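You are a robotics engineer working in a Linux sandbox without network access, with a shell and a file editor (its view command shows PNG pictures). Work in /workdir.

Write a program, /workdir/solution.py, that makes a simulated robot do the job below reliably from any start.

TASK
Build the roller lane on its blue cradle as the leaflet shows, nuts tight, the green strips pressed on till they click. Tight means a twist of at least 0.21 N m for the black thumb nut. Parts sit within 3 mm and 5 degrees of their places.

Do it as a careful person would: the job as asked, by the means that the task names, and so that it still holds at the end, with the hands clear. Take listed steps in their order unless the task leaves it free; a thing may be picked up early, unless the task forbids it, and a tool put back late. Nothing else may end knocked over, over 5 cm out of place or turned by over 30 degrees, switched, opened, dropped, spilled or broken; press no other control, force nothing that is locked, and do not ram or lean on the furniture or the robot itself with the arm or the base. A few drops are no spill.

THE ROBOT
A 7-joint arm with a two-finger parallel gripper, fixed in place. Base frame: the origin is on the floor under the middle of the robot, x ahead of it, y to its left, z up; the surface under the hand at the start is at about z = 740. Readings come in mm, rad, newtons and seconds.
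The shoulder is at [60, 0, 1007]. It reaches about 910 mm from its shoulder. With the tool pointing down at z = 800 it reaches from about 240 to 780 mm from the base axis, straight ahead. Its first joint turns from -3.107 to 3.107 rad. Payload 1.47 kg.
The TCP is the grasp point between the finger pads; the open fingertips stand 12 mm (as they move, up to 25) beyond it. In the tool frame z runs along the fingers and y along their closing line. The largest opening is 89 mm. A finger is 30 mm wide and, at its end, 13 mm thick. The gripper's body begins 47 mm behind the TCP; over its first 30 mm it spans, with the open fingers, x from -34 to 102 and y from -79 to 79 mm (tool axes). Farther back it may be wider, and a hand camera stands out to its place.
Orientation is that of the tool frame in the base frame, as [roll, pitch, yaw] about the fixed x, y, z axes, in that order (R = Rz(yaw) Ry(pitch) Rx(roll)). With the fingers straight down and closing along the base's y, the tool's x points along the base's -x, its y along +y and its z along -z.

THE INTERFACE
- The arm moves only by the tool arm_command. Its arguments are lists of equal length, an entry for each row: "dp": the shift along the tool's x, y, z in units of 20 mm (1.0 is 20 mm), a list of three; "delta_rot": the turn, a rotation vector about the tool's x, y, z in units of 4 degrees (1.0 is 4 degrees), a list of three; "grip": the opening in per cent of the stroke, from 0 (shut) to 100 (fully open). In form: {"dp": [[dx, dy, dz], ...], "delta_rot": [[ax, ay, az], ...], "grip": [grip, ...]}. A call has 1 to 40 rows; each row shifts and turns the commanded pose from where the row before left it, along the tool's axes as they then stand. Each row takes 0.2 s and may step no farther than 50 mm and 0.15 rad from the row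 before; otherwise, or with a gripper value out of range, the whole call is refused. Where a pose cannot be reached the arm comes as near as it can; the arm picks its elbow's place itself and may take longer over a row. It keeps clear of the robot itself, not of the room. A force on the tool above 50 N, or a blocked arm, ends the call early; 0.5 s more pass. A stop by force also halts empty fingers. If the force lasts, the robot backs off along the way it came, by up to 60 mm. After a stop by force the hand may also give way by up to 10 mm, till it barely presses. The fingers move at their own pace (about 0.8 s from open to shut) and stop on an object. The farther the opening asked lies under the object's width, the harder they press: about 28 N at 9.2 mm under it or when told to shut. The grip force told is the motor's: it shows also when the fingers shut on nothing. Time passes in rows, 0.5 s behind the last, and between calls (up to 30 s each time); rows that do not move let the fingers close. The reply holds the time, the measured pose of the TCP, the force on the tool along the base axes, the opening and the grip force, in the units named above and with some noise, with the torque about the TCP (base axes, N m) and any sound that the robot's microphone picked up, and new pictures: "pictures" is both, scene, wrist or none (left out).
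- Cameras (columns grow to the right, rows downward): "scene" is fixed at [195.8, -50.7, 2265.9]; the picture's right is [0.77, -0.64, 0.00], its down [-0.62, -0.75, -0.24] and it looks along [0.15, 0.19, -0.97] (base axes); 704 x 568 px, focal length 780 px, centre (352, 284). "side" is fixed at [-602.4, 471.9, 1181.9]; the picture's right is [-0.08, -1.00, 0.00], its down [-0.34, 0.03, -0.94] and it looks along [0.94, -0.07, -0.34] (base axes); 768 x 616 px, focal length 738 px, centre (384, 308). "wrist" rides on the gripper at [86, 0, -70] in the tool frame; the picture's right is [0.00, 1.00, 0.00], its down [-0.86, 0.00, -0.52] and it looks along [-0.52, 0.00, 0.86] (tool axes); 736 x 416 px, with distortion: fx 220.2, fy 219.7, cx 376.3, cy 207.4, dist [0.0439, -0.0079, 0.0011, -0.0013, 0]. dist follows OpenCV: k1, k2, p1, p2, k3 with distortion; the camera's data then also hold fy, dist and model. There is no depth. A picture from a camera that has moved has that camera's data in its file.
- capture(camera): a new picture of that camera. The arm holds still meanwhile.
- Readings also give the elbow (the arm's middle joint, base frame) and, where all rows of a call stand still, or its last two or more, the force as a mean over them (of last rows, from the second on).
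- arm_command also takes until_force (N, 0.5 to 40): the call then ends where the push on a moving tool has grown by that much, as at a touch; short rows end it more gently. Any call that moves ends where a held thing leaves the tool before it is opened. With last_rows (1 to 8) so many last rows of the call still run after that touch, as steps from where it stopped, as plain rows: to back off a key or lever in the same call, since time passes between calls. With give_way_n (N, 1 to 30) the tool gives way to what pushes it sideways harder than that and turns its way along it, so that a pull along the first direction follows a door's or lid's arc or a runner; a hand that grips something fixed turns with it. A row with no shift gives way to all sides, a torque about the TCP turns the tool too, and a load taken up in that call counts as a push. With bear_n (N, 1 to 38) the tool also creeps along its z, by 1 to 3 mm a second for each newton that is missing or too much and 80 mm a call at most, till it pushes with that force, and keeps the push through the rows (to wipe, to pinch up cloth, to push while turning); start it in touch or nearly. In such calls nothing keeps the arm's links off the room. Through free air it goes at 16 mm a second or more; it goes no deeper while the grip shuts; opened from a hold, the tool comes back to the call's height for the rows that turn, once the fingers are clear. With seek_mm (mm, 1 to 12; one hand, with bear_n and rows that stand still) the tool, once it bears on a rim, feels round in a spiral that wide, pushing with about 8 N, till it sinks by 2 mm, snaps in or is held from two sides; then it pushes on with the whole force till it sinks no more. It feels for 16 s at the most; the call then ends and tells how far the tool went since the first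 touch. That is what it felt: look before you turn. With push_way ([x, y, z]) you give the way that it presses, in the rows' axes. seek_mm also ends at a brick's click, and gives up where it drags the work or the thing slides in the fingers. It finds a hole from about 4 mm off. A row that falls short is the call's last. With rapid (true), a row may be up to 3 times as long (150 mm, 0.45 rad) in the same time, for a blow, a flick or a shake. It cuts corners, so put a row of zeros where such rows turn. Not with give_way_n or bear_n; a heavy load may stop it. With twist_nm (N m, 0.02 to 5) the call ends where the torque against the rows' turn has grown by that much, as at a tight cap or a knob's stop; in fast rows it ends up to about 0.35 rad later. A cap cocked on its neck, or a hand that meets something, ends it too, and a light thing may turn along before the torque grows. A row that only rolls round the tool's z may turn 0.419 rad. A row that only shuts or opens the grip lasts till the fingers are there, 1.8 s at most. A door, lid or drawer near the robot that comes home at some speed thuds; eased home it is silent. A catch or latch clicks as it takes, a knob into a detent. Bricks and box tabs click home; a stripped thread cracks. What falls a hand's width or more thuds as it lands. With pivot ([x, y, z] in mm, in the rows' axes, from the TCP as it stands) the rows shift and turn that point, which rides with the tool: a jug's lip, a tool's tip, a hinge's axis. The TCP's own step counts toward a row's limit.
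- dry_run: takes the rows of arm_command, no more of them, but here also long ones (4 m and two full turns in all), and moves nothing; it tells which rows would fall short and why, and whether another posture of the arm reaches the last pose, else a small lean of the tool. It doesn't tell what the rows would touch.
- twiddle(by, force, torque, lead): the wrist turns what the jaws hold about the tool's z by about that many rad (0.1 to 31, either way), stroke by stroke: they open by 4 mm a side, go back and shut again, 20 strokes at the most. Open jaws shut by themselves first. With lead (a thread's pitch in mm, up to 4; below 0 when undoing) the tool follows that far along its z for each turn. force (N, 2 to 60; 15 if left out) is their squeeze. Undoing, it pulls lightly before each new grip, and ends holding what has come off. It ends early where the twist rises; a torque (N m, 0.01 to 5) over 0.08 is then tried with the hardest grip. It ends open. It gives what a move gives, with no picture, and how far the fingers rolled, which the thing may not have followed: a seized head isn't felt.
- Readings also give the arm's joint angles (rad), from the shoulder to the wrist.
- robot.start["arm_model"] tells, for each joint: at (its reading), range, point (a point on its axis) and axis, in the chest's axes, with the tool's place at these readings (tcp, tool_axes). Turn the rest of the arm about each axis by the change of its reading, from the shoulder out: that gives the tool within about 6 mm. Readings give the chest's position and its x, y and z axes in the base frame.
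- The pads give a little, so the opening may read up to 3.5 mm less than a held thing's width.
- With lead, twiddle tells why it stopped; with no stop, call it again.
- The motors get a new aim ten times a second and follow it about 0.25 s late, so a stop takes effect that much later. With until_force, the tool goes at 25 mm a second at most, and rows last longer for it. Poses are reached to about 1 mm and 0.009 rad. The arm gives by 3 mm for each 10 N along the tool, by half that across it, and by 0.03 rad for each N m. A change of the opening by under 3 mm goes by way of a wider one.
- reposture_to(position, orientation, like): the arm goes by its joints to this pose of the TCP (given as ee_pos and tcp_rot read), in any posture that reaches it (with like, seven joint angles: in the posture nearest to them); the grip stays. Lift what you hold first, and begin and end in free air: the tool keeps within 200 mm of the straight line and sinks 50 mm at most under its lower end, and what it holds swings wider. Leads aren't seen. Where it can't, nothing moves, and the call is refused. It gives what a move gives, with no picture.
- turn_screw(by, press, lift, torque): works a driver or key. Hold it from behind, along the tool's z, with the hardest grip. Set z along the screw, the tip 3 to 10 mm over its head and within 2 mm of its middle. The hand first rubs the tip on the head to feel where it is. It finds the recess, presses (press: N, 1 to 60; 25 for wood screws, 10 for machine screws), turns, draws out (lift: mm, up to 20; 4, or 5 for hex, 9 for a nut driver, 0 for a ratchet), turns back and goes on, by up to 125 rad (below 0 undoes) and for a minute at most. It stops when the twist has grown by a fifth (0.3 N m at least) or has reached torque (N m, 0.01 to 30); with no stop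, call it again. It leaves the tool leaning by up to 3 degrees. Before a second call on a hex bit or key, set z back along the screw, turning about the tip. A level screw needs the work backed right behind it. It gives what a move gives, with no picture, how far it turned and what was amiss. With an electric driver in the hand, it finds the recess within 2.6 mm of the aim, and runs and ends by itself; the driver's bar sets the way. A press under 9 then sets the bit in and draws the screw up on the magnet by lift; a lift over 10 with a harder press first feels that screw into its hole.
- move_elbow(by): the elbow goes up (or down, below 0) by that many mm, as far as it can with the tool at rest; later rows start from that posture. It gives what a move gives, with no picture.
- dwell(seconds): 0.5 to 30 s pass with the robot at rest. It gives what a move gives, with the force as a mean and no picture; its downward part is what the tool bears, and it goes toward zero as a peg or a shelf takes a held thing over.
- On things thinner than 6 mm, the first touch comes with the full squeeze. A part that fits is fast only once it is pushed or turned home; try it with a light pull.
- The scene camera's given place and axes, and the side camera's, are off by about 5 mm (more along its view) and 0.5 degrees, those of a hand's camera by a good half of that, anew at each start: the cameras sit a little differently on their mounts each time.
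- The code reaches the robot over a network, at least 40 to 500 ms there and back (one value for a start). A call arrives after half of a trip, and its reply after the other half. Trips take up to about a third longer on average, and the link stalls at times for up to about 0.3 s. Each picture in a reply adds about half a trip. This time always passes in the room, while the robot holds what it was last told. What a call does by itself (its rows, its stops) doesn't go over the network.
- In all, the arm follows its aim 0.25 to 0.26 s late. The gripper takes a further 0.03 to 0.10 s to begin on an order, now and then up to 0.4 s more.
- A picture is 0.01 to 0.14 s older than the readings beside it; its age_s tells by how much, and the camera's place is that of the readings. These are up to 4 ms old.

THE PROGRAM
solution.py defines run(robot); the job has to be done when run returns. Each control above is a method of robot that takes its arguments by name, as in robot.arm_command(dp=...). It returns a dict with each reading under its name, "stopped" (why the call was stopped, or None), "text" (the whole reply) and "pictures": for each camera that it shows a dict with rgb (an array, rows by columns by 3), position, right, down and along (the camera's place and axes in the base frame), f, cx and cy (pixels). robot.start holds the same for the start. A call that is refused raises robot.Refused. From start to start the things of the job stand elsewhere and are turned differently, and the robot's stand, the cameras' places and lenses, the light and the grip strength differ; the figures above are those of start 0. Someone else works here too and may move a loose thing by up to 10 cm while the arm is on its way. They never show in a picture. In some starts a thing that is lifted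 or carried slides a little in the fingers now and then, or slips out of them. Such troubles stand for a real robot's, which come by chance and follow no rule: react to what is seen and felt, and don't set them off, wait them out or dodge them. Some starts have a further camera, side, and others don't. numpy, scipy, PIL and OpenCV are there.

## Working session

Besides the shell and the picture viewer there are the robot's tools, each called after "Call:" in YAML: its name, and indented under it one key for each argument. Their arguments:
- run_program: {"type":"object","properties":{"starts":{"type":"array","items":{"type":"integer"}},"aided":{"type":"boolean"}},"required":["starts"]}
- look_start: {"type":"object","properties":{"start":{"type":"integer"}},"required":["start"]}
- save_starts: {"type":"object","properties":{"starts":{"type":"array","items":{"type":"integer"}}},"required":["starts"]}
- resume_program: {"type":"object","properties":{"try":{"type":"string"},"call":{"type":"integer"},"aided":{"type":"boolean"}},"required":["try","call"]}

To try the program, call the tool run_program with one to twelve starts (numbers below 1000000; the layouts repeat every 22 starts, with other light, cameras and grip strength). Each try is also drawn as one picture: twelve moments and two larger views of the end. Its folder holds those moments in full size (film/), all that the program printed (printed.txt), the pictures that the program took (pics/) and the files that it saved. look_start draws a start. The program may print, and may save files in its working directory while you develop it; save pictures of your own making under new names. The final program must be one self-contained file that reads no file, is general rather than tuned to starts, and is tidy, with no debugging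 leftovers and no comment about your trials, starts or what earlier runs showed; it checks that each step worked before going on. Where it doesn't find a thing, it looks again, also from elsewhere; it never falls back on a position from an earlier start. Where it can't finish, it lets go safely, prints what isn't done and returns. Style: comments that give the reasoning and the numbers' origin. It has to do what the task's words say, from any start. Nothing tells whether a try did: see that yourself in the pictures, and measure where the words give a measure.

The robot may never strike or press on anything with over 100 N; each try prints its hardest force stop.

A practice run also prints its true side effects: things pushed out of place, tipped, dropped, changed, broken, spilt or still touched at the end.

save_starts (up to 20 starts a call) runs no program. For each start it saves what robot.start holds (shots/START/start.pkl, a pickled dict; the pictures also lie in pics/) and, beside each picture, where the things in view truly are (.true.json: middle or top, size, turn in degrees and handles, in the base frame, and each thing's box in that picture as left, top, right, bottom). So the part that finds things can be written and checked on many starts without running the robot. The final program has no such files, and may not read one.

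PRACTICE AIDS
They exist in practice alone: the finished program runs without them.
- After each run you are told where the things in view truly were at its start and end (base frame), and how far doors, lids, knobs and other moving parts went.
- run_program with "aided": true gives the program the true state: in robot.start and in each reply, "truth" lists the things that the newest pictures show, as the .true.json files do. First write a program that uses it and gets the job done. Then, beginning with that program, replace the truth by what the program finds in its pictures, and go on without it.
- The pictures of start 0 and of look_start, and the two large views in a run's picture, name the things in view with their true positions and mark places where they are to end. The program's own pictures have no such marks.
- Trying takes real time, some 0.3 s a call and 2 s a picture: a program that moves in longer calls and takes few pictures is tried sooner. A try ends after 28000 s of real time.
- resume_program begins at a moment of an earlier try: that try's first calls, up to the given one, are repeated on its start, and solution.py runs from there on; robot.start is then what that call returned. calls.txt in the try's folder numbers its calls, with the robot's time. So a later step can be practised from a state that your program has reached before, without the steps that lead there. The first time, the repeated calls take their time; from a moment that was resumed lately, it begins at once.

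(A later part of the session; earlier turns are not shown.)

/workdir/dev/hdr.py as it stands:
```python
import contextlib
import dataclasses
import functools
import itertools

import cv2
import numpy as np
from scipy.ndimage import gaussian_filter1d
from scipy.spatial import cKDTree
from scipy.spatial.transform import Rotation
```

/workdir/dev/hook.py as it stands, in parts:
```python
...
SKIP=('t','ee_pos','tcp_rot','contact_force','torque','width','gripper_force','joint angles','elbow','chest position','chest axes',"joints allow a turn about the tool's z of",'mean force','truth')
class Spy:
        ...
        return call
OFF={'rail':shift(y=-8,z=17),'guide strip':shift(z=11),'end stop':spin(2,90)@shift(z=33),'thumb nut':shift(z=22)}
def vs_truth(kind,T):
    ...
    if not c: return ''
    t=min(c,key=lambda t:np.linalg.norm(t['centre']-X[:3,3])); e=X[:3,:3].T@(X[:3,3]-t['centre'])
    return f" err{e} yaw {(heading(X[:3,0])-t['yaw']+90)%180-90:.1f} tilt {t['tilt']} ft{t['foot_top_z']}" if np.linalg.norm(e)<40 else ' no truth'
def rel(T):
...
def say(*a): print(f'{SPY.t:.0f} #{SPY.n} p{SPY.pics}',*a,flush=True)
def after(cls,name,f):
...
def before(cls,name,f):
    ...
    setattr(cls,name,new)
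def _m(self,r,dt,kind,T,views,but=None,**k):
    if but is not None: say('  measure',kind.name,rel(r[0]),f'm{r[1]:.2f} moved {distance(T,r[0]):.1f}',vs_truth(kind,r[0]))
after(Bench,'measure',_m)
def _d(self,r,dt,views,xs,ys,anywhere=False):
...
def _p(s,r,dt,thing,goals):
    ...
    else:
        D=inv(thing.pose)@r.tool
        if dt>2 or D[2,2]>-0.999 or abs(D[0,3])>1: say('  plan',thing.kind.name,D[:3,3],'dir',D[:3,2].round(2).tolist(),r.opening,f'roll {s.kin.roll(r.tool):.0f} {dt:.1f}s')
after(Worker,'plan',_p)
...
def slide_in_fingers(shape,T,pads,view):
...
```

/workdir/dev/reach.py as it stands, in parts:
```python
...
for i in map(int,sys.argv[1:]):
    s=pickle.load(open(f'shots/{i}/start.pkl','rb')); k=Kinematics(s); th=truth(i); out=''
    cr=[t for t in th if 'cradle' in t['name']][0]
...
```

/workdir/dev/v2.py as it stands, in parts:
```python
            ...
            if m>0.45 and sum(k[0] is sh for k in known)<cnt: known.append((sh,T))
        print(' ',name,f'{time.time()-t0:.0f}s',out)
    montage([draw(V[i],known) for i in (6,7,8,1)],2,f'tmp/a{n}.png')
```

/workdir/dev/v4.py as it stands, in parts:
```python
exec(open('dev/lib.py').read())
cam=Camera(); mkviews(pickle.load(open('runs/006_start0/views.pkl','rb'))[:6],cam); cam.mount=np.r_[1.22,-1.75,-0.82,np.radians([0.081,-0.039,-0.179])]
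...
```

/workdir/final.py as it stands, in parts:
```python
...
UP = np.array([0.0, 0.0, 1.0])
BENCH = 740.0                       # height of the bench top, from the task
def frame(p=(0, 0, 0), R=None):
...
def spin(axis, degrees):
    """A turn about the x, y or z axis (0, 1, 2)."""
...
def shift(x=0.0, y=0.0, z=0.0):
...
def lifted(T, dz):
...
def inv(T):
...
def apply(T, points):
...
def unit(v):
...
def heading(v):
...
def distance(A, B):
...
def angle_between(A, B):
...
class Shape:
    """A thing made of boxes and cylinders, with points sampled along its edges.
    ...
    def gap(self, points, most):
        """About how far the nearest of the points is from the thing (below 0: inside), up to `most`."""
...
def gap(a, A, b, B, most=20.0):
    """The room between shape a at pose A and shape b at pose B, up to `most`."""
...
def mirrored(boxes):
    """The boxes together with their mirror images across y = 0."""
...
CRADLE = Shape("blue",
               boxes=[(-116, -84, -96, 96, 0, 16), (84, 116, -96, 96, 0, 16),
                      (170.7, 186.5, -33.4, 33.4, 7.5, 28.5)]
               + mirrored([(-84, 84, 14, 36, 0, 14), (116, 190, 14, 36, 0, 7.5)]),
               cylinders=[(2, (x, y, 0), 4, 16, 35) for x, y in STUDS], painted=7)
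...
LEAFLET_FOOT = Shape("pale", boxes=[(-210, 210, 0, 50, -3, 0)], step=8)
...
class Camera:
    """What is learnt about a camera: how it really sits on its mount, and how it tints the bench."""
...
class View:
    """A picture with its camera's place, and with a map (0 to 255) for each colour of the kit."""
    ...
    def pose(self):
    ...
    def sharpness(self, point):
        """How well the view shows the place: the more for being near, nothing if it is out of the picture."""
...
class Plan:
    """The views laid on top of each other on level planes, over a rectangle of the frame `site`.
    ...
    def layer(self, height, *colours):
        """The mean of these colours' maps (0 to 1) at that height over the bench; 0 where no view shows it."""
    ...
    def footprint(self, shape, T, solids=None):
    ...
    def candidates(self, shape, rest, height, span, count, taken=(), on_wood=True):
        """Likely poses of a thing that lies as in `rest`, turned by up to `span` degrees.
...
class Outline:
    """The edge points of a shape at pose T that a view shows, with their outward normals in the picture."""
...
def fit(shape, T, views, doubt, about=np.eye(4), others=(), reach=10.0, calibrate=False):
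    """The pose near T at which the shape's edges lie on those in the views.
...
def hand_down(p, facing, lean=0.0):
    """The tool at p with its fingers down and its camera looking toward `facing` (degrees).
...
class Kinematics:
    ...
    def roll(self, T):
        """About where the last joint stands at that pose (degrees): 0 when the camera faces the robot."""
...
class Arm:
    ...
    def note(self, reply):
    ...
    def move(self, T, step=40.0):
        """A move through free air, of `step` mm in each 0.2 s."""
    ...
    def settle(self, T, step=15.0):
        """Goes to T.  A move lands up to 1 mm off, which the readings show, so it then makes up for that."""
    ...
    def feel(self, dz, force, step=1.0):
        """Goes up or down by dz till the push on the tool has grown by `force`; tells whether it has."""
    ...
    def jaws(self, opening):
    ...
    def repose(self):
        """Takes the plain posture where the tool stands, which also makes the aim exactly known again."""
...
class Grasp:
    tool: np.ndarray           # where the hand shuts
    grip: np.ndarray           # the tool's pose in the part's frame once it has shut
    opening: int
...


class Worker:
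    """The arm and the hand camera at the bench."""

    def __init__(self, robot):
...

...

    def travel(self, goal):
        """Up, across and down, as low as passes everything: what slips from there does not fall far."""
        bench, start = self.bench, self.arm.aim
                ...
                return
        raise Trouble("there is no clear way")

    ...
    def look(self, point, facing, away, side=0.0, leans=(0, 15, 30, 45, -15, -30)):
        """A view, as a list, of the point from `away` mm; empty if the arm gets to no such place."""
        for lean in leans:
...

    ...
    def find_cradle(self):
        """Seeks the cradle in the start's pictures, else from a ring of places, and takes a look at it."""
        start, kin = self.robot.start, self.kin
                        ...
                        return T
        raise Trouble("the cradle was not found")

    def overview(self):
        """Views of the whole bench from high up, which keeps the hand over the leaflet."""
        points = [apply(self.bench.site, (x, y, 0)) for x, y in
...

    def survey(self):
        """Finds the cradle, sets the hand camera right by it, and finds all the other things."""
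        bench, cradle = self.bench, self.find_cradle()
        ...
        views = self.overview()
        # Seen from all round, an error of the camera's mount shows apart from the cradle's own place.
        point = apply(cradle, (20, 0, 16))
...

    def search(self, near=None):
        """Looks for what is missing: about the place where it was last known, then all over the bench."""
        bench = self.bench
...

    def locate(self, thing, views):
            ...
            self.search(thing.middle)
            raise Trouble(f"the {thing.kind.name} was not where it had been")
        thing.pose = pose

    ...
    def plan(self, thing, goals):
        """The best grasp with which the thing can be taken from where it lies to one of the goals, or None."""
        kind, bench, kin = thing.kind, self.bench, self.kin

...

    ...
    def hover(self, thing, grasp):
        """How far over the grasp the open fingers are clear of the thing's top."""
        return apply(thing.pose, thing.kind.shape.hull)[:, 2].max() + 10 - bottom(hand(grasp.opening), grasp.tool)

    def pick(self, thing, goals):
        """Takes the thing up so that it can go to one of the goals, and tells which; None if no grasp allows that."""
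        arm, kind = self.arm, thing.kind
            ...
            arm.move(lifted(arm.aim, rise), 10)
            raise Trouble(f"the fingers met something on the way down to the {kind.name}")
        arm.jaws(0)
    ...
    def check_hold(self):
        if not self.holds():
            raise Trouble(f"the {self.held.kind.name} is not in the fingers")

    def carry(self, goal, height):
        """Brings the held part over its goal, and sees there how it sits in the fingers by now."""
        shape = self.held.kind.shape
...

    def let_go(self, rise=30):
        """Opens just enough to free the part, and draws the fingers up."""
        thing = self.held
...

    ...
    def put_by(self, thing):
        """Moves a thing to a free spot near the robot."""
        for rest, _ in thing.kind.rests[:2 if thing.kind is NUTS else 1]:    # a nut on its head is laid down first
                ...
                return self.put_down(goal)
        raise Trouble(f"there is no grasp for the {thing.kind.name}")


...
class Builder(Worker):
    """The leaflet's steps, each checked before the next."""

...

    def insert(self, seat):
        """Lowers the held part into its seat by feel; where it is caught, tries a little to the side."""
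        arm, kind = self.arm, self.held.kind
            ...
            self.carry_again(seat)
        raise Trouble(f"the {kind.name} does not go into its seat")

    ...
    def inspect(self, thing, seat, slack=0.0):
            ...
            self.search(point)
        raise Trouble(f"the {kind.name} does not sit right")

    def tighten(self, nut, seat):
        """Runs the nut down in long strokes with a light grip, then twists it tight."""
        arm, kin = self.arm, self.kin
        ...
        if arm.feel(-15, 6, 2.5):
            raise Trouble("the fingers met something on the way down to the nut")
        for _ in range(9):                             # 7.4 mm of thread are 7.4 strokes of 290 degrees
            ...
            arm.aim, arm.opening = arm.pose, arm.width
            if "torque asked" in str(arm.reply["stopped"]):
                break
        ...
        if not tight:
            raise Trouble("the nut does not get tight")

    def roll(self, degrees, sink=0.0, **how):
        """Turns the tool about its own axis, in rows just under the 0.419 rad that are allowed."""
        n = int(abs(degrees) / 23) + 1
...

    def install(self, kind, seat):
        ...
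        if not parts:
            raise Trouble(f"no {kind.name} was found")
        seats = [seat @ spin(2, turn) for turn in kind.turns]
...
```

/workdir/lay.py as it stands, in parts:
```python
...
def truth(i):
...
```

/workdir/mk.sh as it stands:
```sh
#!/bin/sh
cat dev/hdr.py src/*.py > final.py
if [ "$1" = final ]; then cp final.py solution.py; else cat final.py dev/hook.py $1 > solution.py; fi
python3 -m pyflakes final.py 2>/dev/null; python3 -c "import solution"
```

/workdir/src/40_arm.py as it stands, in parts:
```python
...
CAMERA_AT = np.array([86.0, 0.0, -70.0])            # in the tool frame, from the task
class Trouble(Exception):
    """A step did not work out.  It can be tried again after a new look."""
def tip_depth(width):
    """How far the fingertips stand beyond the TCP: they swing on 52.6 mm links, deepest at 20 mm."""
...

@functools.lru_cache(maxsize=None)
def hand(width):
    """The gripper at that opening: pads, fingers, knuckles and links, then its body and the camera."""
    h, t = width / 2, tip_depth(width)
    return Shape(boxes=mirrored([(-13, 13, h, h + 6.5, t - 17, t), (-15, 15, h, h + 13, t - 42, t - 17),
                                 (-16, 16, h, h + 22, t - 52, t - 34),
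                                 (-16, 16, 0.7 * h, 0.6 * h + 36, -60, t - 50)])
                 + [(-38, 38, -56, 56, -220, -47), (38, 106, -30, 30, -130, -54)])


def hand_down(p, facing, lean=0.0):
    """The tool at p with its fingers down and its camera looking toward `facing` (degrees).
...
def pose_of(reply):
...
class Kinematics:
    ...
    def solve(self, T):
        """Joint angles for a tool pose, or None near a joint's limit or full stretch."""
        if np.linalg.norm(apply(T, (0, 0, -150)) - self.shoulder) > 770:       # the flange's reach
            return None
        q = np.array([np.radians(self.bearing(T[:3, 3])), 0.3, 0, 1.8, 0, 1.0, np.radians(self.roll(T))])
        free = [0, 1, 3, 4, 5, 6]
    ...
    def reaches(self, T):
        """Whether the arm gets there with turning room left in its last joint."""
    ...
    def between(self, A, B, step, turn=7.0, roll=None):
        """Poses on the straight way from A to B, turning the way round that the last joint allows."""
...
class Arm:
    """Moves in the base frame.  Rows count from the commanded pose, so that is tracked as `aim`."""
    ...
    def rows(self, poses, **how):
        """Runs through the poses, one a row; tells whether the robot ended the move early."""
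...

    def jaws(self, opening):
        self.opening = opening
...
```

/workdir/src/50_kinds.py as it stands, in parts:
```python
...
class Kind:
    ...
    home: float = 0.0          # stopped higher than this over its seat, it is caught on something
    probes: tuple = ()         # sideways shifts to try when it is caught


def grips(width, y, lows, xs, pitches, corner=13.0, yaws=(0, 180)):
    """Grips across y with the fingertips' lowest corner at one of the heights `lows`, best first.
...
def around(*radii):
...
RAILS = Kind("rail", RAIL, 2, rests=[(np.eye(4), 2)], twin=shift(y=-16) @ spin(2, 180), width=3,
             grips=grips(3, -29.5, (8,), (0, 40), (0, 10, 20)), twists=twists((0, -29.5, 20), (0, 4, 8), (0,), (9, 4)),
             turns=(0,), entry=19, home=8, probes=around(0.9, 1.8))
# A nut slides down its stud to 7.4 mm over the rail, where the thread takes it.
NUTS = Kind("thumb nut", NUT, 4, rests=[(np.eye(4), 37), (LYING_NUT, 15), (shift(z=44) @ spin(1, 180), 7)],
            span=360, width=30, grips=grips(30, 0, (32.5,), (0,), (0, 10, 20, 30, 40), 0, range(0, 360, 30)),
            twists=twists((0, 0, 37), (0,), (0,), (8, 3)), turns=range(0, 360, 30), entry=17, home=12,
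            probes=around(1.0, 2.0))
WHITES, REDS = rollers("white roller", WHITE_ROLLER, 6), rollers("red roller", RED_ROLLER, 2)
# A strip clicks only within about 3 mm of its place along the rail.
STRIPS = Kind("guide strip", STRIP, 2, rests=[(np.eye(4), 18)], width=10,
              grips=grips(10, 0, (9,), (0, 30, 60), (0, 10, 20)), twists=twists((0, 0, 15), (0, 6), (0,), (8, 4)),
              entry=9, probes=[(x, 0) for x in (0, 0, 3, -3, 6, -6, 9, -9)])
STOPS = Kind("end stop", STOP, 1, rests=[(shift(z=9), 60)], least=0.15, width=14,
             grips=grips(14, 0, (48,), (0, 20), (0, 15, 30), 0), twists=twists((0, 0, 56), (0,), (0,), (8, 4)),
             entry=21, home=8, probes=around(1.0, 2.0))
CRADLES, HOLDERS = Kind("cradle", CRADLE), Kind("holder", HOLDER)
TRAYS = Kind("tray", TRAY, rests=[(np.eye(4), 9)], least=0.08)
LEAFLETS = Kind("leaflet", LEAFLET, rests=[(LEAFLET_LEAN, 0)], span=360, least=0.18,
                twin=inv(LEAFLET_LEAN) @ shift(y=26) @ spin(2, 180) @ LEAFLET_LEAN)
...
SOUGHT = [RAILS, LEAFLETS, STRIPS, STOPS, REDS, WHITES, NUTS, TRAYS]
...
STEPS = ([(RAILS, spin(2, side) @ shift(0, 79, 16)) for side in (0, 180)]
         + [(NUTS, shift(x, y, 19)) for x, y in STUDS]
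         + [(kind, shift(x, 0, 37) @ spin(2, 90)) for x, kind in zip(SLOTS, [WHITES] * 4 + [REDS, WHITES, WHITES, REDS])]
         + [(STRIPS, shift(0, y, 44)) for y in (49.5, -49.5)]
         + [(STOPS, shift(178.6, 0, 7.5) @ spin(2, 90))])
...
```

View /tmp/a.png

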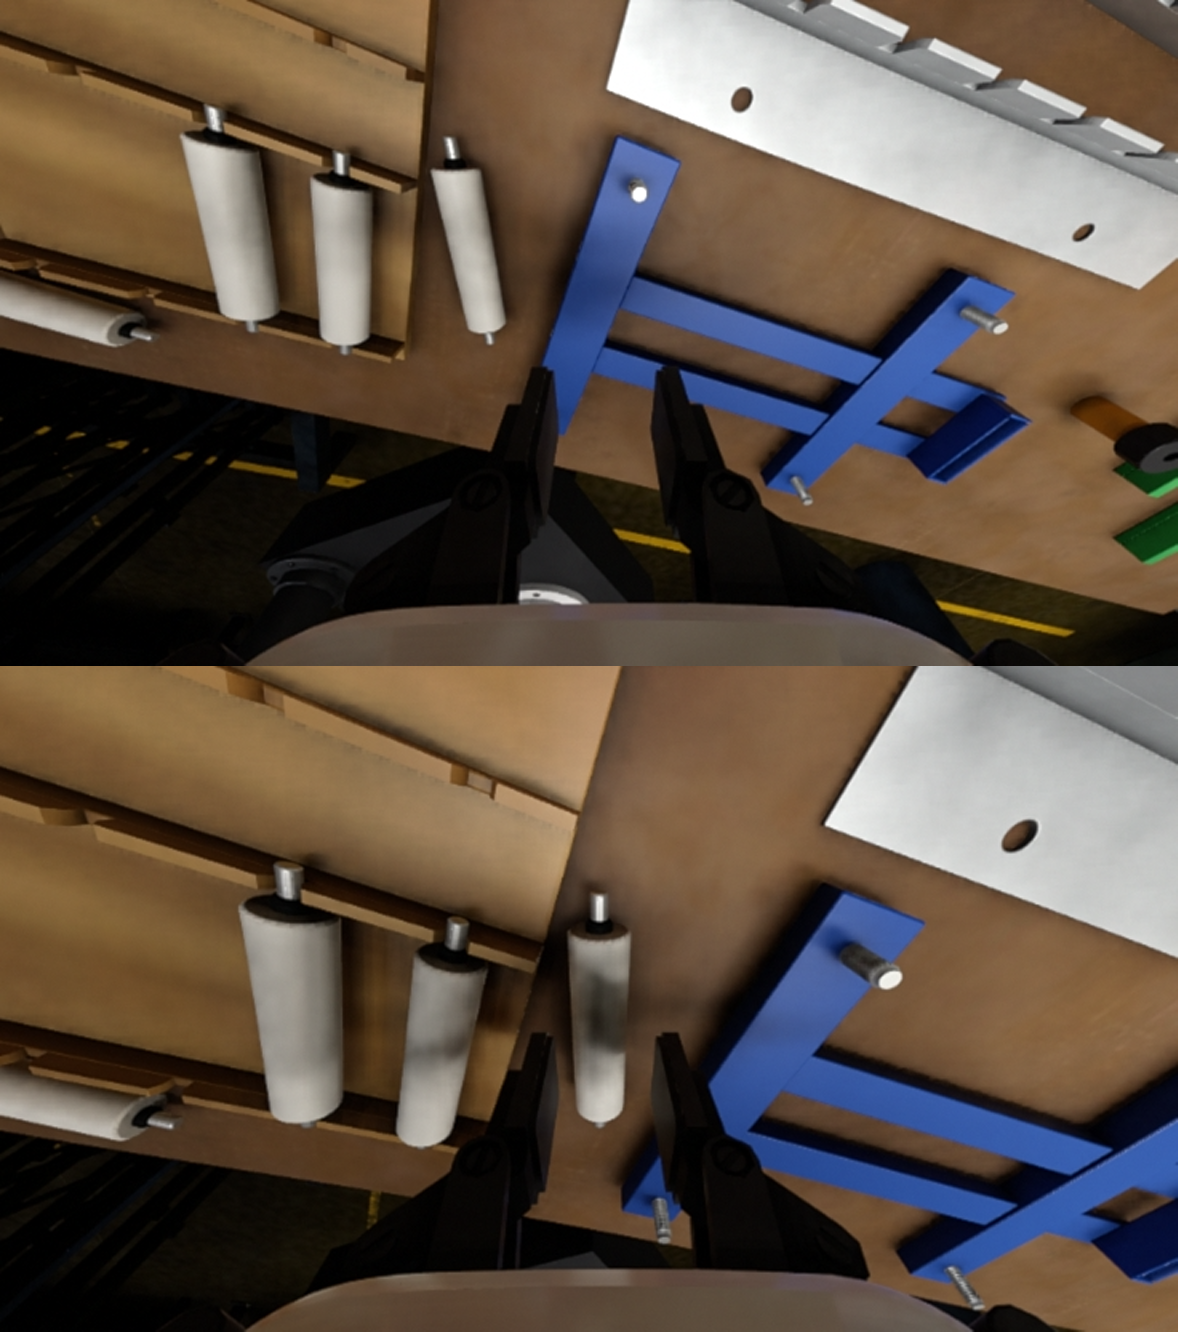

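```bash
cd /workdir && sed -n 82,87p runs/012_start3/moves.txt | cut -c1-200; sed -n 25,29p runs/012_start3/calls.txt | cut -c1-150; cat > dev/x1.py <<'E'

def run(robot):
    global SPY,B
    import os
    print(os.getcwd(), os.path.exists('/workdir/runs/012_start3/cal.pkl'), list(robot.start))
    SPY=Spy(robot)
    if 'arm_model' not in robot.start: robot.start['arm_model']=MODEL
    b=Builder(SPY); arm=b.arm; C=np.array(CR); b.bench.site=C
    arm.move(lifted(arm.aim,10)); arm.jaws(34); arm.repose()
    # finger's outer face against the cross bar's inner face (x=84), between the two long bars is too narrow, so at y=60
    for d in (14.5,13,11.5,10,8.5,7,5.5):
        T=C@hand_down((84-17.1-d,58,16+24.7+4),-90)
        arm.move(lifted(T,40)) if d==14.5 else None
        arm.settle(T); s=arm.feel(-18,3,0.7); p=apply(inv(C),arm.pose[:3,3]); print('thick',round(84-17.1-p[0],1),s,'tip z',round(p[2]-24.7,1),arm.reply['contact_force'])
        arm.move(T,8)
    arm.move(lifted(arm.aim,30))
    for d in (16.5,15,13.5,12,10.5,9):
        T=C@hand_down((84-d,66,16+24.7+4),180)
        if abs(b.kin.roll(T))>130: T=T@spin(2,180)
        arm.move(lifted(T,30)) if d==16.5 else None
        arm.settle(T); s=arm.feel(-18,3,0.7); p=apply(inv(C),arm.pose[:3,3]); print('halfwidth',round(84-p[0],1),s,'tip z',round(p[2]-24.7,1),arm.reply['contact_force'])
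        arm.move(T,8)
    arm.move(lifted(arm.aim,30))
E
python3 - <<'E'
import pickle
c=pickle.load(open('runs/012_start3/cal.pkl','rb')); s=pickle.load(open('shots/3/start.pkl','rb'))
open('/tmp/pre.py','w').write(f"\nCR={c['cradle'].tolist()}\nMODEL={s['arm_model']}\n")
E
cat /tmp/pre.py dev/x1.py > /tmp/x.py; ./mk.sh /tmp/x.py
```

```text
170.7 #82 arm_ n=26  p=[397.0, 296.6, 832.4] F=[0.8, 0.1, -1.9] M=[-0.02, 0.01, 0.04] w=2.9 q3=0.52 q7=-1.53 
171.6 #83 arm_ n=1  p=[396.0, 296.3, 820.9] F=[-0.4, 0.1, -2.1] M=[0.01, 0.01, -0.02] w=2.9 q3=0.51 q7=-1.51 
171.6 #84 capture 22
173.6 #85 arm_ n=2  p=[396.9, 296.0, 810.2] F=[-0.2, -0.7, -2.8] M=[-0.07, 0.03, 0.02] w=2.9 q3=0.50 q7=-1.50 
175.7 #86 arm_ n=29 {'until_force': 5} p=[396.4, 295.6, 807.7] F=[0.5, 0.1, -1.8] M=[-0.03, -0.02, 0.01] w=2.9 q3=0.51 q7=-1.51 ['stopped in row 7: the force on the tool changed by as much as was aske
176.7 #87 arm_ n=1  p=[396.7, 296.4, 809.2] F=[1.0, 0.4, -1.6] M=[-0.04, 0.03, -0.03] w=2.9 q3=0.51 q7=-1.51 
25 57.0 s capture
26 60.6 s arm_command
27 60.8 s capture
28 92.3 s arm_command
29 96.1 s arm_command
```

Call:
resume_program:
  try: "012_start3"
  call: 26

```text
start 3: the program ran to its end; ended at 161 s after 68 calls; force stops 0; side effects: none; picture: runs/013_start3/film.png
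truly, at the start (base frame, mm): blue lane cradle middle [387.0, 235.0, 757.0], turned -45.0 degrees; slotted rail middle [481.0, 336.0, 757.0], turned 137.0 degrees; slotted rail middle [517.0, 421.0, 757.0], turned -45.0 degrees; white roller middle [163.0, 449.0, 762.0], turned 45.0 degrees; white roller middle [19.0, 472.0, 751.0], turned 130.0 degrees; white roller middle [253.0, 392.0, 751.0], turned -116.0 degrees; white roller middle [344.0, 642.0, 751.0], turned 94.0 degrees; red brake roller middle [33.0, 576.0, 751.0], turned 126.0 degrees; white roller middle [196.0, 416.0, 762.0], turned 45.0 degrees; white roller middle [104.0, 640.0, 751.0], turned -35.0 degrees; red brake roller middle [319.0, 516.0, 760.0], turned -41.0 degrees; yellow end stop middle [679.0, 187.0, 782.0], turned -37.0 degrees; green guide strip middle [716.0, 138.0, 751.0], turned -132.0 degrees; green guide strip middle [734.0, 27.0, 751.0], turned 49.0 degrees; black thumb nut middle [729.0, -76.0, 762.0], turned 104.0 degrees; black thumb nut middle [697.0, 285.0, 762.0], turned 31.0 degrees
truly, at the end (base frame, mm): blue lane cradle middle [387.0, 235.0, 757.0], turned -45.0 degrees; slotted rail middle [481.0, 336.0, 757.0], turned 137.0 degrees; slotted rail middle [517.0, 421.0, 757.0], turned -45.0 degrees; white roller middle [163.0, 449.0, 762.0], turned 45.0 degrees; white roller middle [19.0, 472.0, 751.0], turned 130.0 degrees; white roller middle [253.0, 392.0, 751.0], turned -116.0 degrees; white roller middle [344.0, 642.0, 751.0], turned 94.0 degrees; red brake roller middle [33.0, 576.0, 751.0], turned 126.0 degrees; white roller middle [196.0, 416.0, 762.0], turned 45.0 degrees; white roller middle [104.0, 640.0, 751.0], turned -35.0 degrees; red brake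 roller middle [319.0, 516.0, 760.0], turned -41.0 degrees; yellow end stop middle [679.0, 187.0, 782.0], turned -37.0 degrees; green guide strip middle [716.0, 138.0, 751.0], turned -132.0 degrees; green guide strip middle [734.0, 27.0, 751.0], turned 49.0 degrees; black thumb nut middle [729.0, -76.0, 762.0], turned 104.0 degrees; black thumb nut middle [697.0, 285.0, 762.0], turned 31.0 degrees
/workdir/runs/013_start3 True ['stopped', 'text', 't', 'ee_pos', 'tcp_rot', 'contact_force', 'torque', 'width', 'gripper_force', 'joint angles', 'elbow', "joints allow a turn about the tool's z of", 'chest position', 'chest axes', 'pictures', 'arm_model']
thick 14.3 False tip z 2.2 [-0.2, -0.1, -0.5]
84 #11 p0   feel empty stopped [53.5 58.6 37. ] y89.8 p-0.2 r0.1
thick 13.4 True tip z 12.3 [0.1, 0.6, 1.1]
90 #15 p0   feel empty stopped [54.7 58.4 39. ] y89.8 p-0.2 r0.1
thick 12.2 True tip z 14.3 [-1.1, 0.4, 0.3]
94 #18 p0   feel empty stopped [57.4 58.5 40.8] y89.8 p-0.2 r0.1
thick 9.5 True tip z 16.1 [-0.5, -0.1, 0.0]
101 #24 p0   feel empty stopped [58.8 58.2 40.8] y89.8 p-0.2 r0.1
thick 8.1 True tip z 16.1 [-0.4, -0.5, 1.1]
106 #28 p0   feel empty stopped [59.7 58.5 40.8] y89.8 p-0.2 r0.1
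thick 7.2 True tip z 16.1 [0.2, 0.5, 0.0]
114 #34 p0   feel empty stopped [61.6 57.6 40.9] y89.8 p-0.2 r0.1
thick 5.3 True tip z 16.2 [-0.6, 0.2, 0.4]
halfwidth 16.2 False tip z 1.8 [0.4, 0.3, 0.1]
135 #46 p0   feel empty stopped [69.7 65.6 40.8] y0.2 p0.0 r0.1
halfwidth 14.3 True tip z 16.1 [-0.6, -0.4, 0.5]
142 #52 p0   feel empty stopped [70.6 66.4 40.8] y0.2 p-0.1 r0.1
halfwidth 13.4 True tip z 16.1 [0.3, -0.5, 0.0]
149 #58 p0   feel empty stopped [72.2 66.  41. ] y0.2 p-0.1 r0.1
halfwidth 11.8 True tip z 16.3 [-0.1, 0.4, 0.8]
153 #61 p0   feel empty stopped [73.8 66.5 40.8] y0.2 p-0.1 r0.1
halfwidth 10.2 True tip z 16.1 [0.5, 0.4, 0.3]
159 #66 p0   feel empty stopped [75.2 66.7 40.8] y0.2 p-0.1 r0.1
halfwidth 8.8 True tip z 16.1 [0.0, 0.6, 0.6]
```

```bash
cd /workdir && cat > dev/x2.py <<'E'

def run(robot):
    global SPY,B
    SPY=Spy(robot)
    b=B=Builder(SPY); arm=b.arm; C=np.array(CR); b.bench.site=C; arm.opening=0
    T0=arm.aim
    for k,(x,y) in enumerate([(0,0),(1.5,0),(-3,0.5),(0,1.5),(-1,-1.8),(2,1)]):
        arm.move(frame(C[:3,:3]@(x,y,0))@T0,6)
        s=arm.feel(-26,5); p=apply(inv(C),arm.pose[:3,3]); print(k,'touch',p)
        if p[2]>58:
            r=robot.arm_command(dp=[[0,0,0]]*3,delta_rot=[[0,0,0]]*3,grip=[0]*3,bear_n=8,seek_mm=3.5); t=arm.reply['t']; arm.note(r); arm.aim=arm.pose
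            print('   ',r['t']-t,apply(inv(C),arm.pose[:3,3]),r['contact_force'],r['torque'],[l for l in r['text'].split('\n') if l.split(':')[0] not in SKIP])
        arm.move(lifted(arm.aim,T0[2,3]-arm.aim[2,3]),3)
        print('   up',apply(inv(C),arm.pose[:3,3]),arm.width)
    arm.feel(-26,5); arm.jaws(10); arm.move(lifted(arm.aim,40))
E
cat /tmp/pre.py dev/x2.py > /tmp/x.py; ./mk.sh /tmp/x.py
```

```text
(no output)
```

Call:
resume_program:
  try: "012_start3"
  call: 85

```text
start 3: the program ran to its end; ended at 251 s after 26 calls; force stops 0; side effects: none; picture: runs/014_start3/film.png
truly, at the start (base frame, mm): blue lane cradle middle [387.0, 235.0, 757.0], turned -45.0 degrees; slotted rail middle [481.0, 336.0, 757.0], turned 137.0 degrees; slotted rail middle [517.0, 421.0, 757.0], turned -45.0 degrees; white roller middle [163.0, 449.0, 762.0], turned 45.0 degrees; white roller middle [19.0, 472.0, 751.0], turned 130.0 degrees; white roller middle [253.0, 392.0, 751.0], turned -116.0 degrees; white roller middle [344.0, 642.0, 751.0], turned 94.0 degrees; red brake roller middle [33.0, 576.0, 751.0], turned 126.0 degrees; white roller middle [196.0, 416.0, 762.0], turned 45.0 degrees; white roller middle [104.0, 640.0, 751.0], turned -35.0 degrees; red brake roller middle [319.0, 516.0, 760.0], turned -41.0 degrees; yellow end stop middle [679.0, 187.0, 782.0], turned -37.0 degrees; green guide strip middle [716.0, 138.0, 751.0], turned -132.0 degrees; green guide strip middle [734.0, 27.0, 751.0], turned 49.0 degrees; black thumb nut middle [729.0, -76.0, 762.0], turned 104.0 degrees; black thumb nut middle [697.0, 285.0, 762.0], turned 31.0 degrees
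truly, at the end (base frame, mm): blue lane cradle middle [387.0, 236.0, 757.0], turned -45.0 degrees; slotted rail middle [410.0, 313.0, 773.0], turned -45.0 degrees; slotted rail middle [517.0, 421.0, 757.0], turned -45.0 degrees; white roller middle [163.0, 449.0, 762.0], turned 45.0 degrees; white roller middle [19.0, 472.0, 751.0], turned 130.0 degrees; white roller middle [508.0, 33.0, 751.0], turned 165.0 degrees; white roller middle [344.0, 642.0, 751.0], turned 94.0 degrees; red brake roller middle [33.0, 576.0, 751.0], turned 126.0 degrees; white roller middle [196.0, 417.0, 762.0], turned 45.0 degrees; white roller middle [104.0, 640.0, 751.0], turned -35.0 degrees; red brake roller middle [318.0, 516.0, 760.0], turned -41.0 degrees; yellow end stop middle [679.0, 187.0, 782.0], turned -37.0 degrees; green guide strip middle [716.0, 138.0, 751.0], turned -132.0 degrees; green guide strip middle [734.0, 27.0, 751.0], turned 49.0 degrees; black thumb nut middle [729.0, -76.0, 762.0], turned 104.0 degrees; black thumb nut middle [697.0, 285.0, 762.0], turned 31.0 degrees
177 #2 p0   feel empty stopped [ 0.7 50.  67.4] y180.0 p-0.0 r-0.1
0 touch [ 0.7 50.  67.4]
    7.5 [-1.1 48.6 48.5] [-1.2, 1.1, -1.8] [-0.03, 0.0, 0.01] ['the tool went since the first touch: [-2.4, 0.3, -18.6]', 'stopped in row 3: it sank and bears again, or is held from two sides; the commanded pose is now the measured one']
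   up [-0.6 49.  68.7] 2.8
190 #5 p0   feel empty stopped [ 2.4 49.9 67.4] y179.7 p0.4 r-0.2
1 touch [ 2.4 49.9 67.4]
    5.099999999999994 [ 0.1 49.1 58.2] [0.7, -0.2, -1.0] [-0.04, 0.02, 0.01] ['the tool went since the first touch: [-2.8, 0.5, -8.9]', 'stopped in row 3: it sank and bears again, or is held from two sides; the commanded pose is now the measured one']
   up [ 1.  49.4 69.2] 2.8
200 #8 p0   feel empty stopped [-1.9 50.4 63.1] y179.5 p0.3 r0.2
2 touch [-1.9 50.4 63.1]
    7.600000000000023 [-1.  48.7 47.6] [-0.2, 1.3, 0.6] [-0.2, -0.21, -0.01] ['the tool went since the first touch: [-1.0, -2.1, -14.6]', 'stopped in row 3: it sank and bears again, or is held from two sides; the commanded pose is now the measured one']
   up [-0.4 50.1 69.7] 2.8
213 #11 p0   feel empty stopped [ 0.5 51.4 66.3] y179.7 p-0.3 r0.2
3 touch [ 0.5 51.4 66.3]
    5.100000000000023 [-1.8 50.1 57.2] [0.3, -0.3, 0.9] [-0.12, -0.09, -0.04] ['the tool went since the first touch: [-2.9, 0.4, -9.2]', 'stopped in row 3: it sank and bears again, or is held from two sides; the commanded pose is now the measured one']
   up [-1.9 50.2 69.5] 2.8
227 #14 p0   feel empty stopped [-1.  48.2 47. ] y180.0 p-0.4 r-0.2
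4 touch [-1.  48.2 47. ]
   up [-0.5 48.4 70.7] 2.7
232 #17 p0   feel empty stopped [ 1.8 51.  66.3] y179.8 p-0.2 r-0.1
5 touch [ 1.8 51.  66.3]
    7.5 [-2.2 49.  47.1] [0.2, -0.7, -1.9] [0.0, 0.04, -0.02] ['the tool went since the first touch: [-5.0, 0.7, -19.0]', 'stopped in row 3: it sank and bears again, or is held from two sides; the commanded pose is now the measured one']
   up [-3.1 48.9 68.6] 2.7
248 #19 p0   feel empty stopped [-2.4 49.4 46.6] y179.9 p0.4 r0.1
```

```bash
cd /workdir && python3 - <<'E'
import re
def sub(f,a,b):
    s=open(f).read(); assert s.count(a)==1,(f,a,s.count(a)); open(f,'w').write(s.replace(a,b))
f='src/40_arm.py'
sub(f,'''    """The gripper at that opening: pads, fingers, knuckles and links, then its body and the camera."""
    h, t = width / 2, tip_depth(width)
    return Shape(boxes=mirrored([(-13, 13, h, h + 6.5, t - 17, t), (-15, 15, h, h + 13, t - 42, t - 17),
                                 (-16, 16, h, h + 22, t - 52, t - 34),
                                 (-16, 16, 0.7 * h, 0.6 * h + 36, -60, t - 50)])
''','''    """The gripper at that opening: fingers, knuckles and links, then its body and the camera."""
    h, t = width / 2, tip_depth(width)
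    return Shape(boxes=mirrored([(-15, 15, h, h + 13, t - 42, t), (-16, 16, h, h + 22, t - 52, t - 34),
                                 (-16, 16, 0.7 * h, 0.6 * h + 36, -60, t - 50)])
''')
sub(f,'''        if np.linalg.norm(apply(T, (0, 0, -150)) - self.shoulder) > 770:       # the flange's reach
            return None
''','''        flange = apply(T, (0, 0, -150)) - self.shoulder
        if np.linalg.norm(flange) > 770 or np.linalg.norm(flange[:2]) < 200:   # beyond reach, or at its own body
            return None
''')
sub(f,'''    def jaws(self, opening):''','''    def seek(self, reach):
        """Feels round for a hole under the held part, and pushes it in as far as it goes."""
        self.note(self.robot.arm_command(dp=[[0, 0, 0]] * 3, delta_rot=[[0, 0, 0]] * 3, grip=[0] * 3, bear_n=8,
                                         seek_mm=reach, push_way=(-UP @ self.aim[:3, :3]).tolist()))
        self.aim = self.pose

    def jaws(self, opening):''')
f='src/50_kinds.py'
sub(f,'''    probes: tuple = ()         # sideways shifts to try when it is caught
''','''    probes: tuple = ()         # sideways shifts to try when it is caught
    seek: float = 0.0          # how far it may feel round for its hole or stud when it is caught
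''')
sub(f,'corner=13.0','corner=15.0')
sub(f,'turns=(0,), entry=19, home=8, probes=around(0.9, 1.8))','turns=(0,), entry=19, home=6, probes=around(1.2), seek=3.5)')
sub(f,'probes=around(1.0, 2.0))\nWHITES','probes=around(1.2), seek=3.5)\nWHITES')
sub(f,'entry=21, home=8, probes=around(1.0, 2.0))','entry=21, home=8, probes=around(1.2), seek=3.5)')
E
cat > src/60_bench.py <<'E'


# ---------------------------------------------------------------- what lies where

SITE = (-660, 680), (-240, 520)                     # the part of the bench about the cradle that is in reach
LEVEL = (20, 20, 0.3, 0.2, 0.2, 10)                 # doubt about a thing that lies flat on the bench
LOOSE = (20, 20, 10, 8, 8, 10)                      # and about one that may lie on something


@dataclasses.dataclass(eq=False)
class Thing:
    kind: Kind
    pose: np.ndarray
    fitted: bool = False                            # it is built in
    fast: bool = False                              # it has clicked, or has held against a pull

    @property
    def middle(self):
        return apply(self.pose, self.kind.shape.middle)


def at_rest(T, rest):
    """The pose `rest` at the place and heading of T."""
    L = T @ inv(rest)
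    return shift(*L[:2, 3], BENCH) @ spin(2, heading(L[:3, 0])) @ rest


def bottom(shape, T):
    return apply(T, shape.hull)[:, 2].min()


class Bench:
    """The things that are known, and the questions that can be asked about them."""

    def __init__(self):
        self.things, self.site, self.plan, self.inland = [], None, None, None

    def shapes(self, but=None):
        return [(t.kind.shape, t.pose) for t in self.things if t is not but]

    def loose(self, kind=None):
        return [t for t in self.things if t.kind.grips and not t.fitted and kind in (None, t.kind)]

    def missing(self, kind):
        return kind.count - sum(t.kind is kind for t in self.things)

    def room(self, shape, T, but=None, most=6.0):
        """How near the shape at T comes to the bench or to a known thing, up to `most`."""
        return min([bottom(shape, T) - BENCH + 1.5, most] + [gap(shape, T, *other, most) for other in self.shapes(but)])

    def match(self, thing, views):
        return match(thing.kind.shape, thing.pose, views, self.shapes(thing))

    def follow(self, thing, views, reach):
        """The thing as the views show it, if it has at most been pushed about.  One view can tell that."""
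        upright = frame(R=thing.pose[:3, :3].T)
        T = fit(thing.kind.shape, thing.pose, views, LEVEL, upright, self.shapes(thing), reach)
        return T, match(thing.kind.shape, T, views, self.shapes(thing))[0]

    def measure(self, thing, views, reach=10.0):
        """The thing's pose as the views show it, and how well they bear that out."""
        shape, others = thing.kind.shape, self.shapes(thing)
        views = sorted(views, key=lambda v: -v.sharpness(thing.middle))[:4]
        # Its height shows only from two sides.  From one, a shaded flank would pass for a smaller, farther thing.
        if sum(Outline(view, shape, thing.pose, others).share > 0.35 for view in views) < 2:
            return self.follow(thing, views, reach)
        T = fit(shape, thing.pose, views, LOOSE, others=others, reach=reach)
        # Lying flat is by far the likeliest, and a fit that takes it for granted is the more exact.
        for rest, _ in thing.kind.rests:
            level = at_rest(T, rest)
            if distance(level, T) < 2.5 and angle_between(level, T) < 3:
                T = fit(shape, level, views, LEVEL, inv(rest), others, 0)
        return T, match(shape, T, views, others)[0]

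    def discover(self, views, xs, ys, anywhere=False):
        """Seeks what is missing in that rectangle of the site; `anywhere` also in odd poses and on the lane."""
        plan = Plan(views, self.site, xs, ys)
        for kind in SOUGHT:
            if not self.missing(kind) or anywhere and not kind.grips:
                continue
            found, outline = [], LEAFLET_FOOT if kind is LEAFLETS else kind.shape
            taken = [(t.kind.shape, t.pose) for t in self.things if t.kind.shape.colour == outline.colour]
            for rest, height in kind.rests if anywhere else kind.rests[:1]:
                span = 1 if kind is NUTS and abs(rest[2, 2]) > 0.9 else kind.span      # upright, it is round
                for score, T in plan.candidates(outline, rest, height, span, self.missing(kind) + 2, taken, not anywhere):
                    for start in [T] if kind.twin is None else [T, T @ kind.twin]:
                        pose, agreement = self.measure(Thing(kind, start), views)
                        found.append((score * agreement, pose))
            for quality, pose in sorted(found, key=lambda f: -f[0]):
                own = plan.footprint(kind.shape, pose)
                twice = any((own & plan.footprint(kind.shape, t.pose)).sum() > 0.35 * own.sum()
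                            for t in self.things if t.kind.shape.colour == kind.shape.colour and t.kind.width == kind.width)
                if quality > kind.least and self.missing(kind) and not twice:
                    self.things.append(Thing(kind, pose))
                    if kind is STOPS and self.missing(HOLDERS):
                        self.things.append(Thing(HOLDERS, pose))

    def recheck(self, views, near):
        """Forgets the loose things about that point which are in plain view and yet not there."""
        gone = []
        for thing in self.loose():
            if np.linalg.norm(thing.middle - near) < 110 + thing.kind.shape.radius:
                agreement, share = self.match(thing, views)
                if share > 0.6 and agreement < 0.4:
                    thing.pose, agreement = self.measure(thing, views)
                    gone += [thing] if agreement < 0.4 else []
        self.things = [t for t in self.things if t not in gone]
        return gone

    def chart(self, views):
        """Notes how far each spot of the site is from the bench's edges.  Things on the bench count as bench."""
        self.plan = plan = Plan(views, self.site, *SITE, cell=5.0)
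        wood, tan = plan.layer(0, "wood", "tan")
        top = np.uint8(cv2.blur(wood - tan, (5, 5)) > 0.4)
        for shape, T in self.shapes():
            top |= cv2.dilate(plan.footprint(shape, T), np.ones((5, 5)))
        top = cv2.morphologyEx(top, cv2.MORPH_CLOSE, np.ones((7, 7)))
        self.inland = cv2.distanceTransform(np.pad(top, 1), cv2.DIST_L2, 3)[1:-1, 1:-1] * plan.cell

    def free_spots(self, thing, rest, lane, shoulder, count=10):
        """Poses in which the thing can be put by: well on the bench, clear of all else, near the robot."""
        plan, shape, spots = self.plan, thing.kind.shape, []
        taken = plan.footprint(LANE, lane)
        for other in self.shapes(thing):
            taken |= plan.footprint(*other)
        room = np.minimum(cv2.distanceTransform(1 - taken, cv2.DIST_L2, 3) * plan.cell, self.inland - 25)
        half = plan.cell * int(shape.radius / plan.cell + 8)
        stencil = Plan([], np.eye(4), (-half, half + 1), (-half, half + 1), plan.cell)
        away = np.linalg.norm(plan.xy - apply(inv(self.site), shoulder)[:2], axis=2)
        for yaw in range(0, 180, 30):
            clear = cv2.erode(room, stencil.footprint(shape, spin(2, yaw) @ rest), borderValue=0)
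            # Laid square to the bench's front edge, a roller cannot roll toward it.
            cost = np.where(clear > 14, np.maximum(away, 450) + 8 * np.maximum(35 - clear, 0) + abs(yaw - 90), np.inf)
            for i, j in np.argwhere((cost <= cv2.erode(cost, np.ones((9, 9)))) & (cost < 900)):
                spots.append((cost[i, j], self.site @ shift(*plan.xy[i, j]) @ spin(2, yaw)))
        return [T @ spin(2, side) @ rest for _, T in sorted(spots, key=lambda s: s[0])[:count] for side in (0, 180)]
E
cat > src/70_hand.py <<'E'


# ---------------------------------------------------------------- looking, carrying and gripping

@dataclasses.dataclass
class Grasp:
    cost: float
    tool: np.ndarray           # where the hand shuts
    grip: np.ndarray           # the tool's pose in the part's frame once it has shut
    opening: int
    goal: np.ndarray           # where the part is to go


class Worker:
    """The arm and the hand camera at the bench."""

    def __init__(self, robot):
        self.robot, self.arm, self.bench, self.camera = robot, Arm(robot), Bench(), Camera()
        self.kin, self.cradle = self.arm.kin, None
        self.held, self.grip, self.origin = None, None, None

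    # -- getting about

    def bodies(self):
        """The shapes that move with the tool, each with its pose in the tool frame."""
        return [(hand(round(self.arm.width)), np.eye(4))] + ([(self.held.kind.shape, inv(self.grip))] if self.held else [])

    def travel(self, goal):
        """Up, across and down, as low as passes everything: what slips from there does not fall far."""
        bench, start, bodies = self.bench, self.arm.aim, self.bodies()
        # A held part may have slid down or tipped.  At 50 mm it also passes over a nut that someone has moved.
        margin, lowest = (14, 50) if self.held else (6, 0)
        for over_cradle, height in itertools.product((False, True), range(lowest, 320, 15)):
            A, B = (lifted(T, max(0, BENCH + height - min(bottom(s, T @ D) for s, D in bodies))) for T in (start, goal))
            # Over the cradle there is room to turn even a rail round.
            hub = [frame((*bench.site[:2, 3], T[2, 3]), T[:3, :3]) for T in (A, B)] if over_cradle else []
            stops = [A] + hub + [B]
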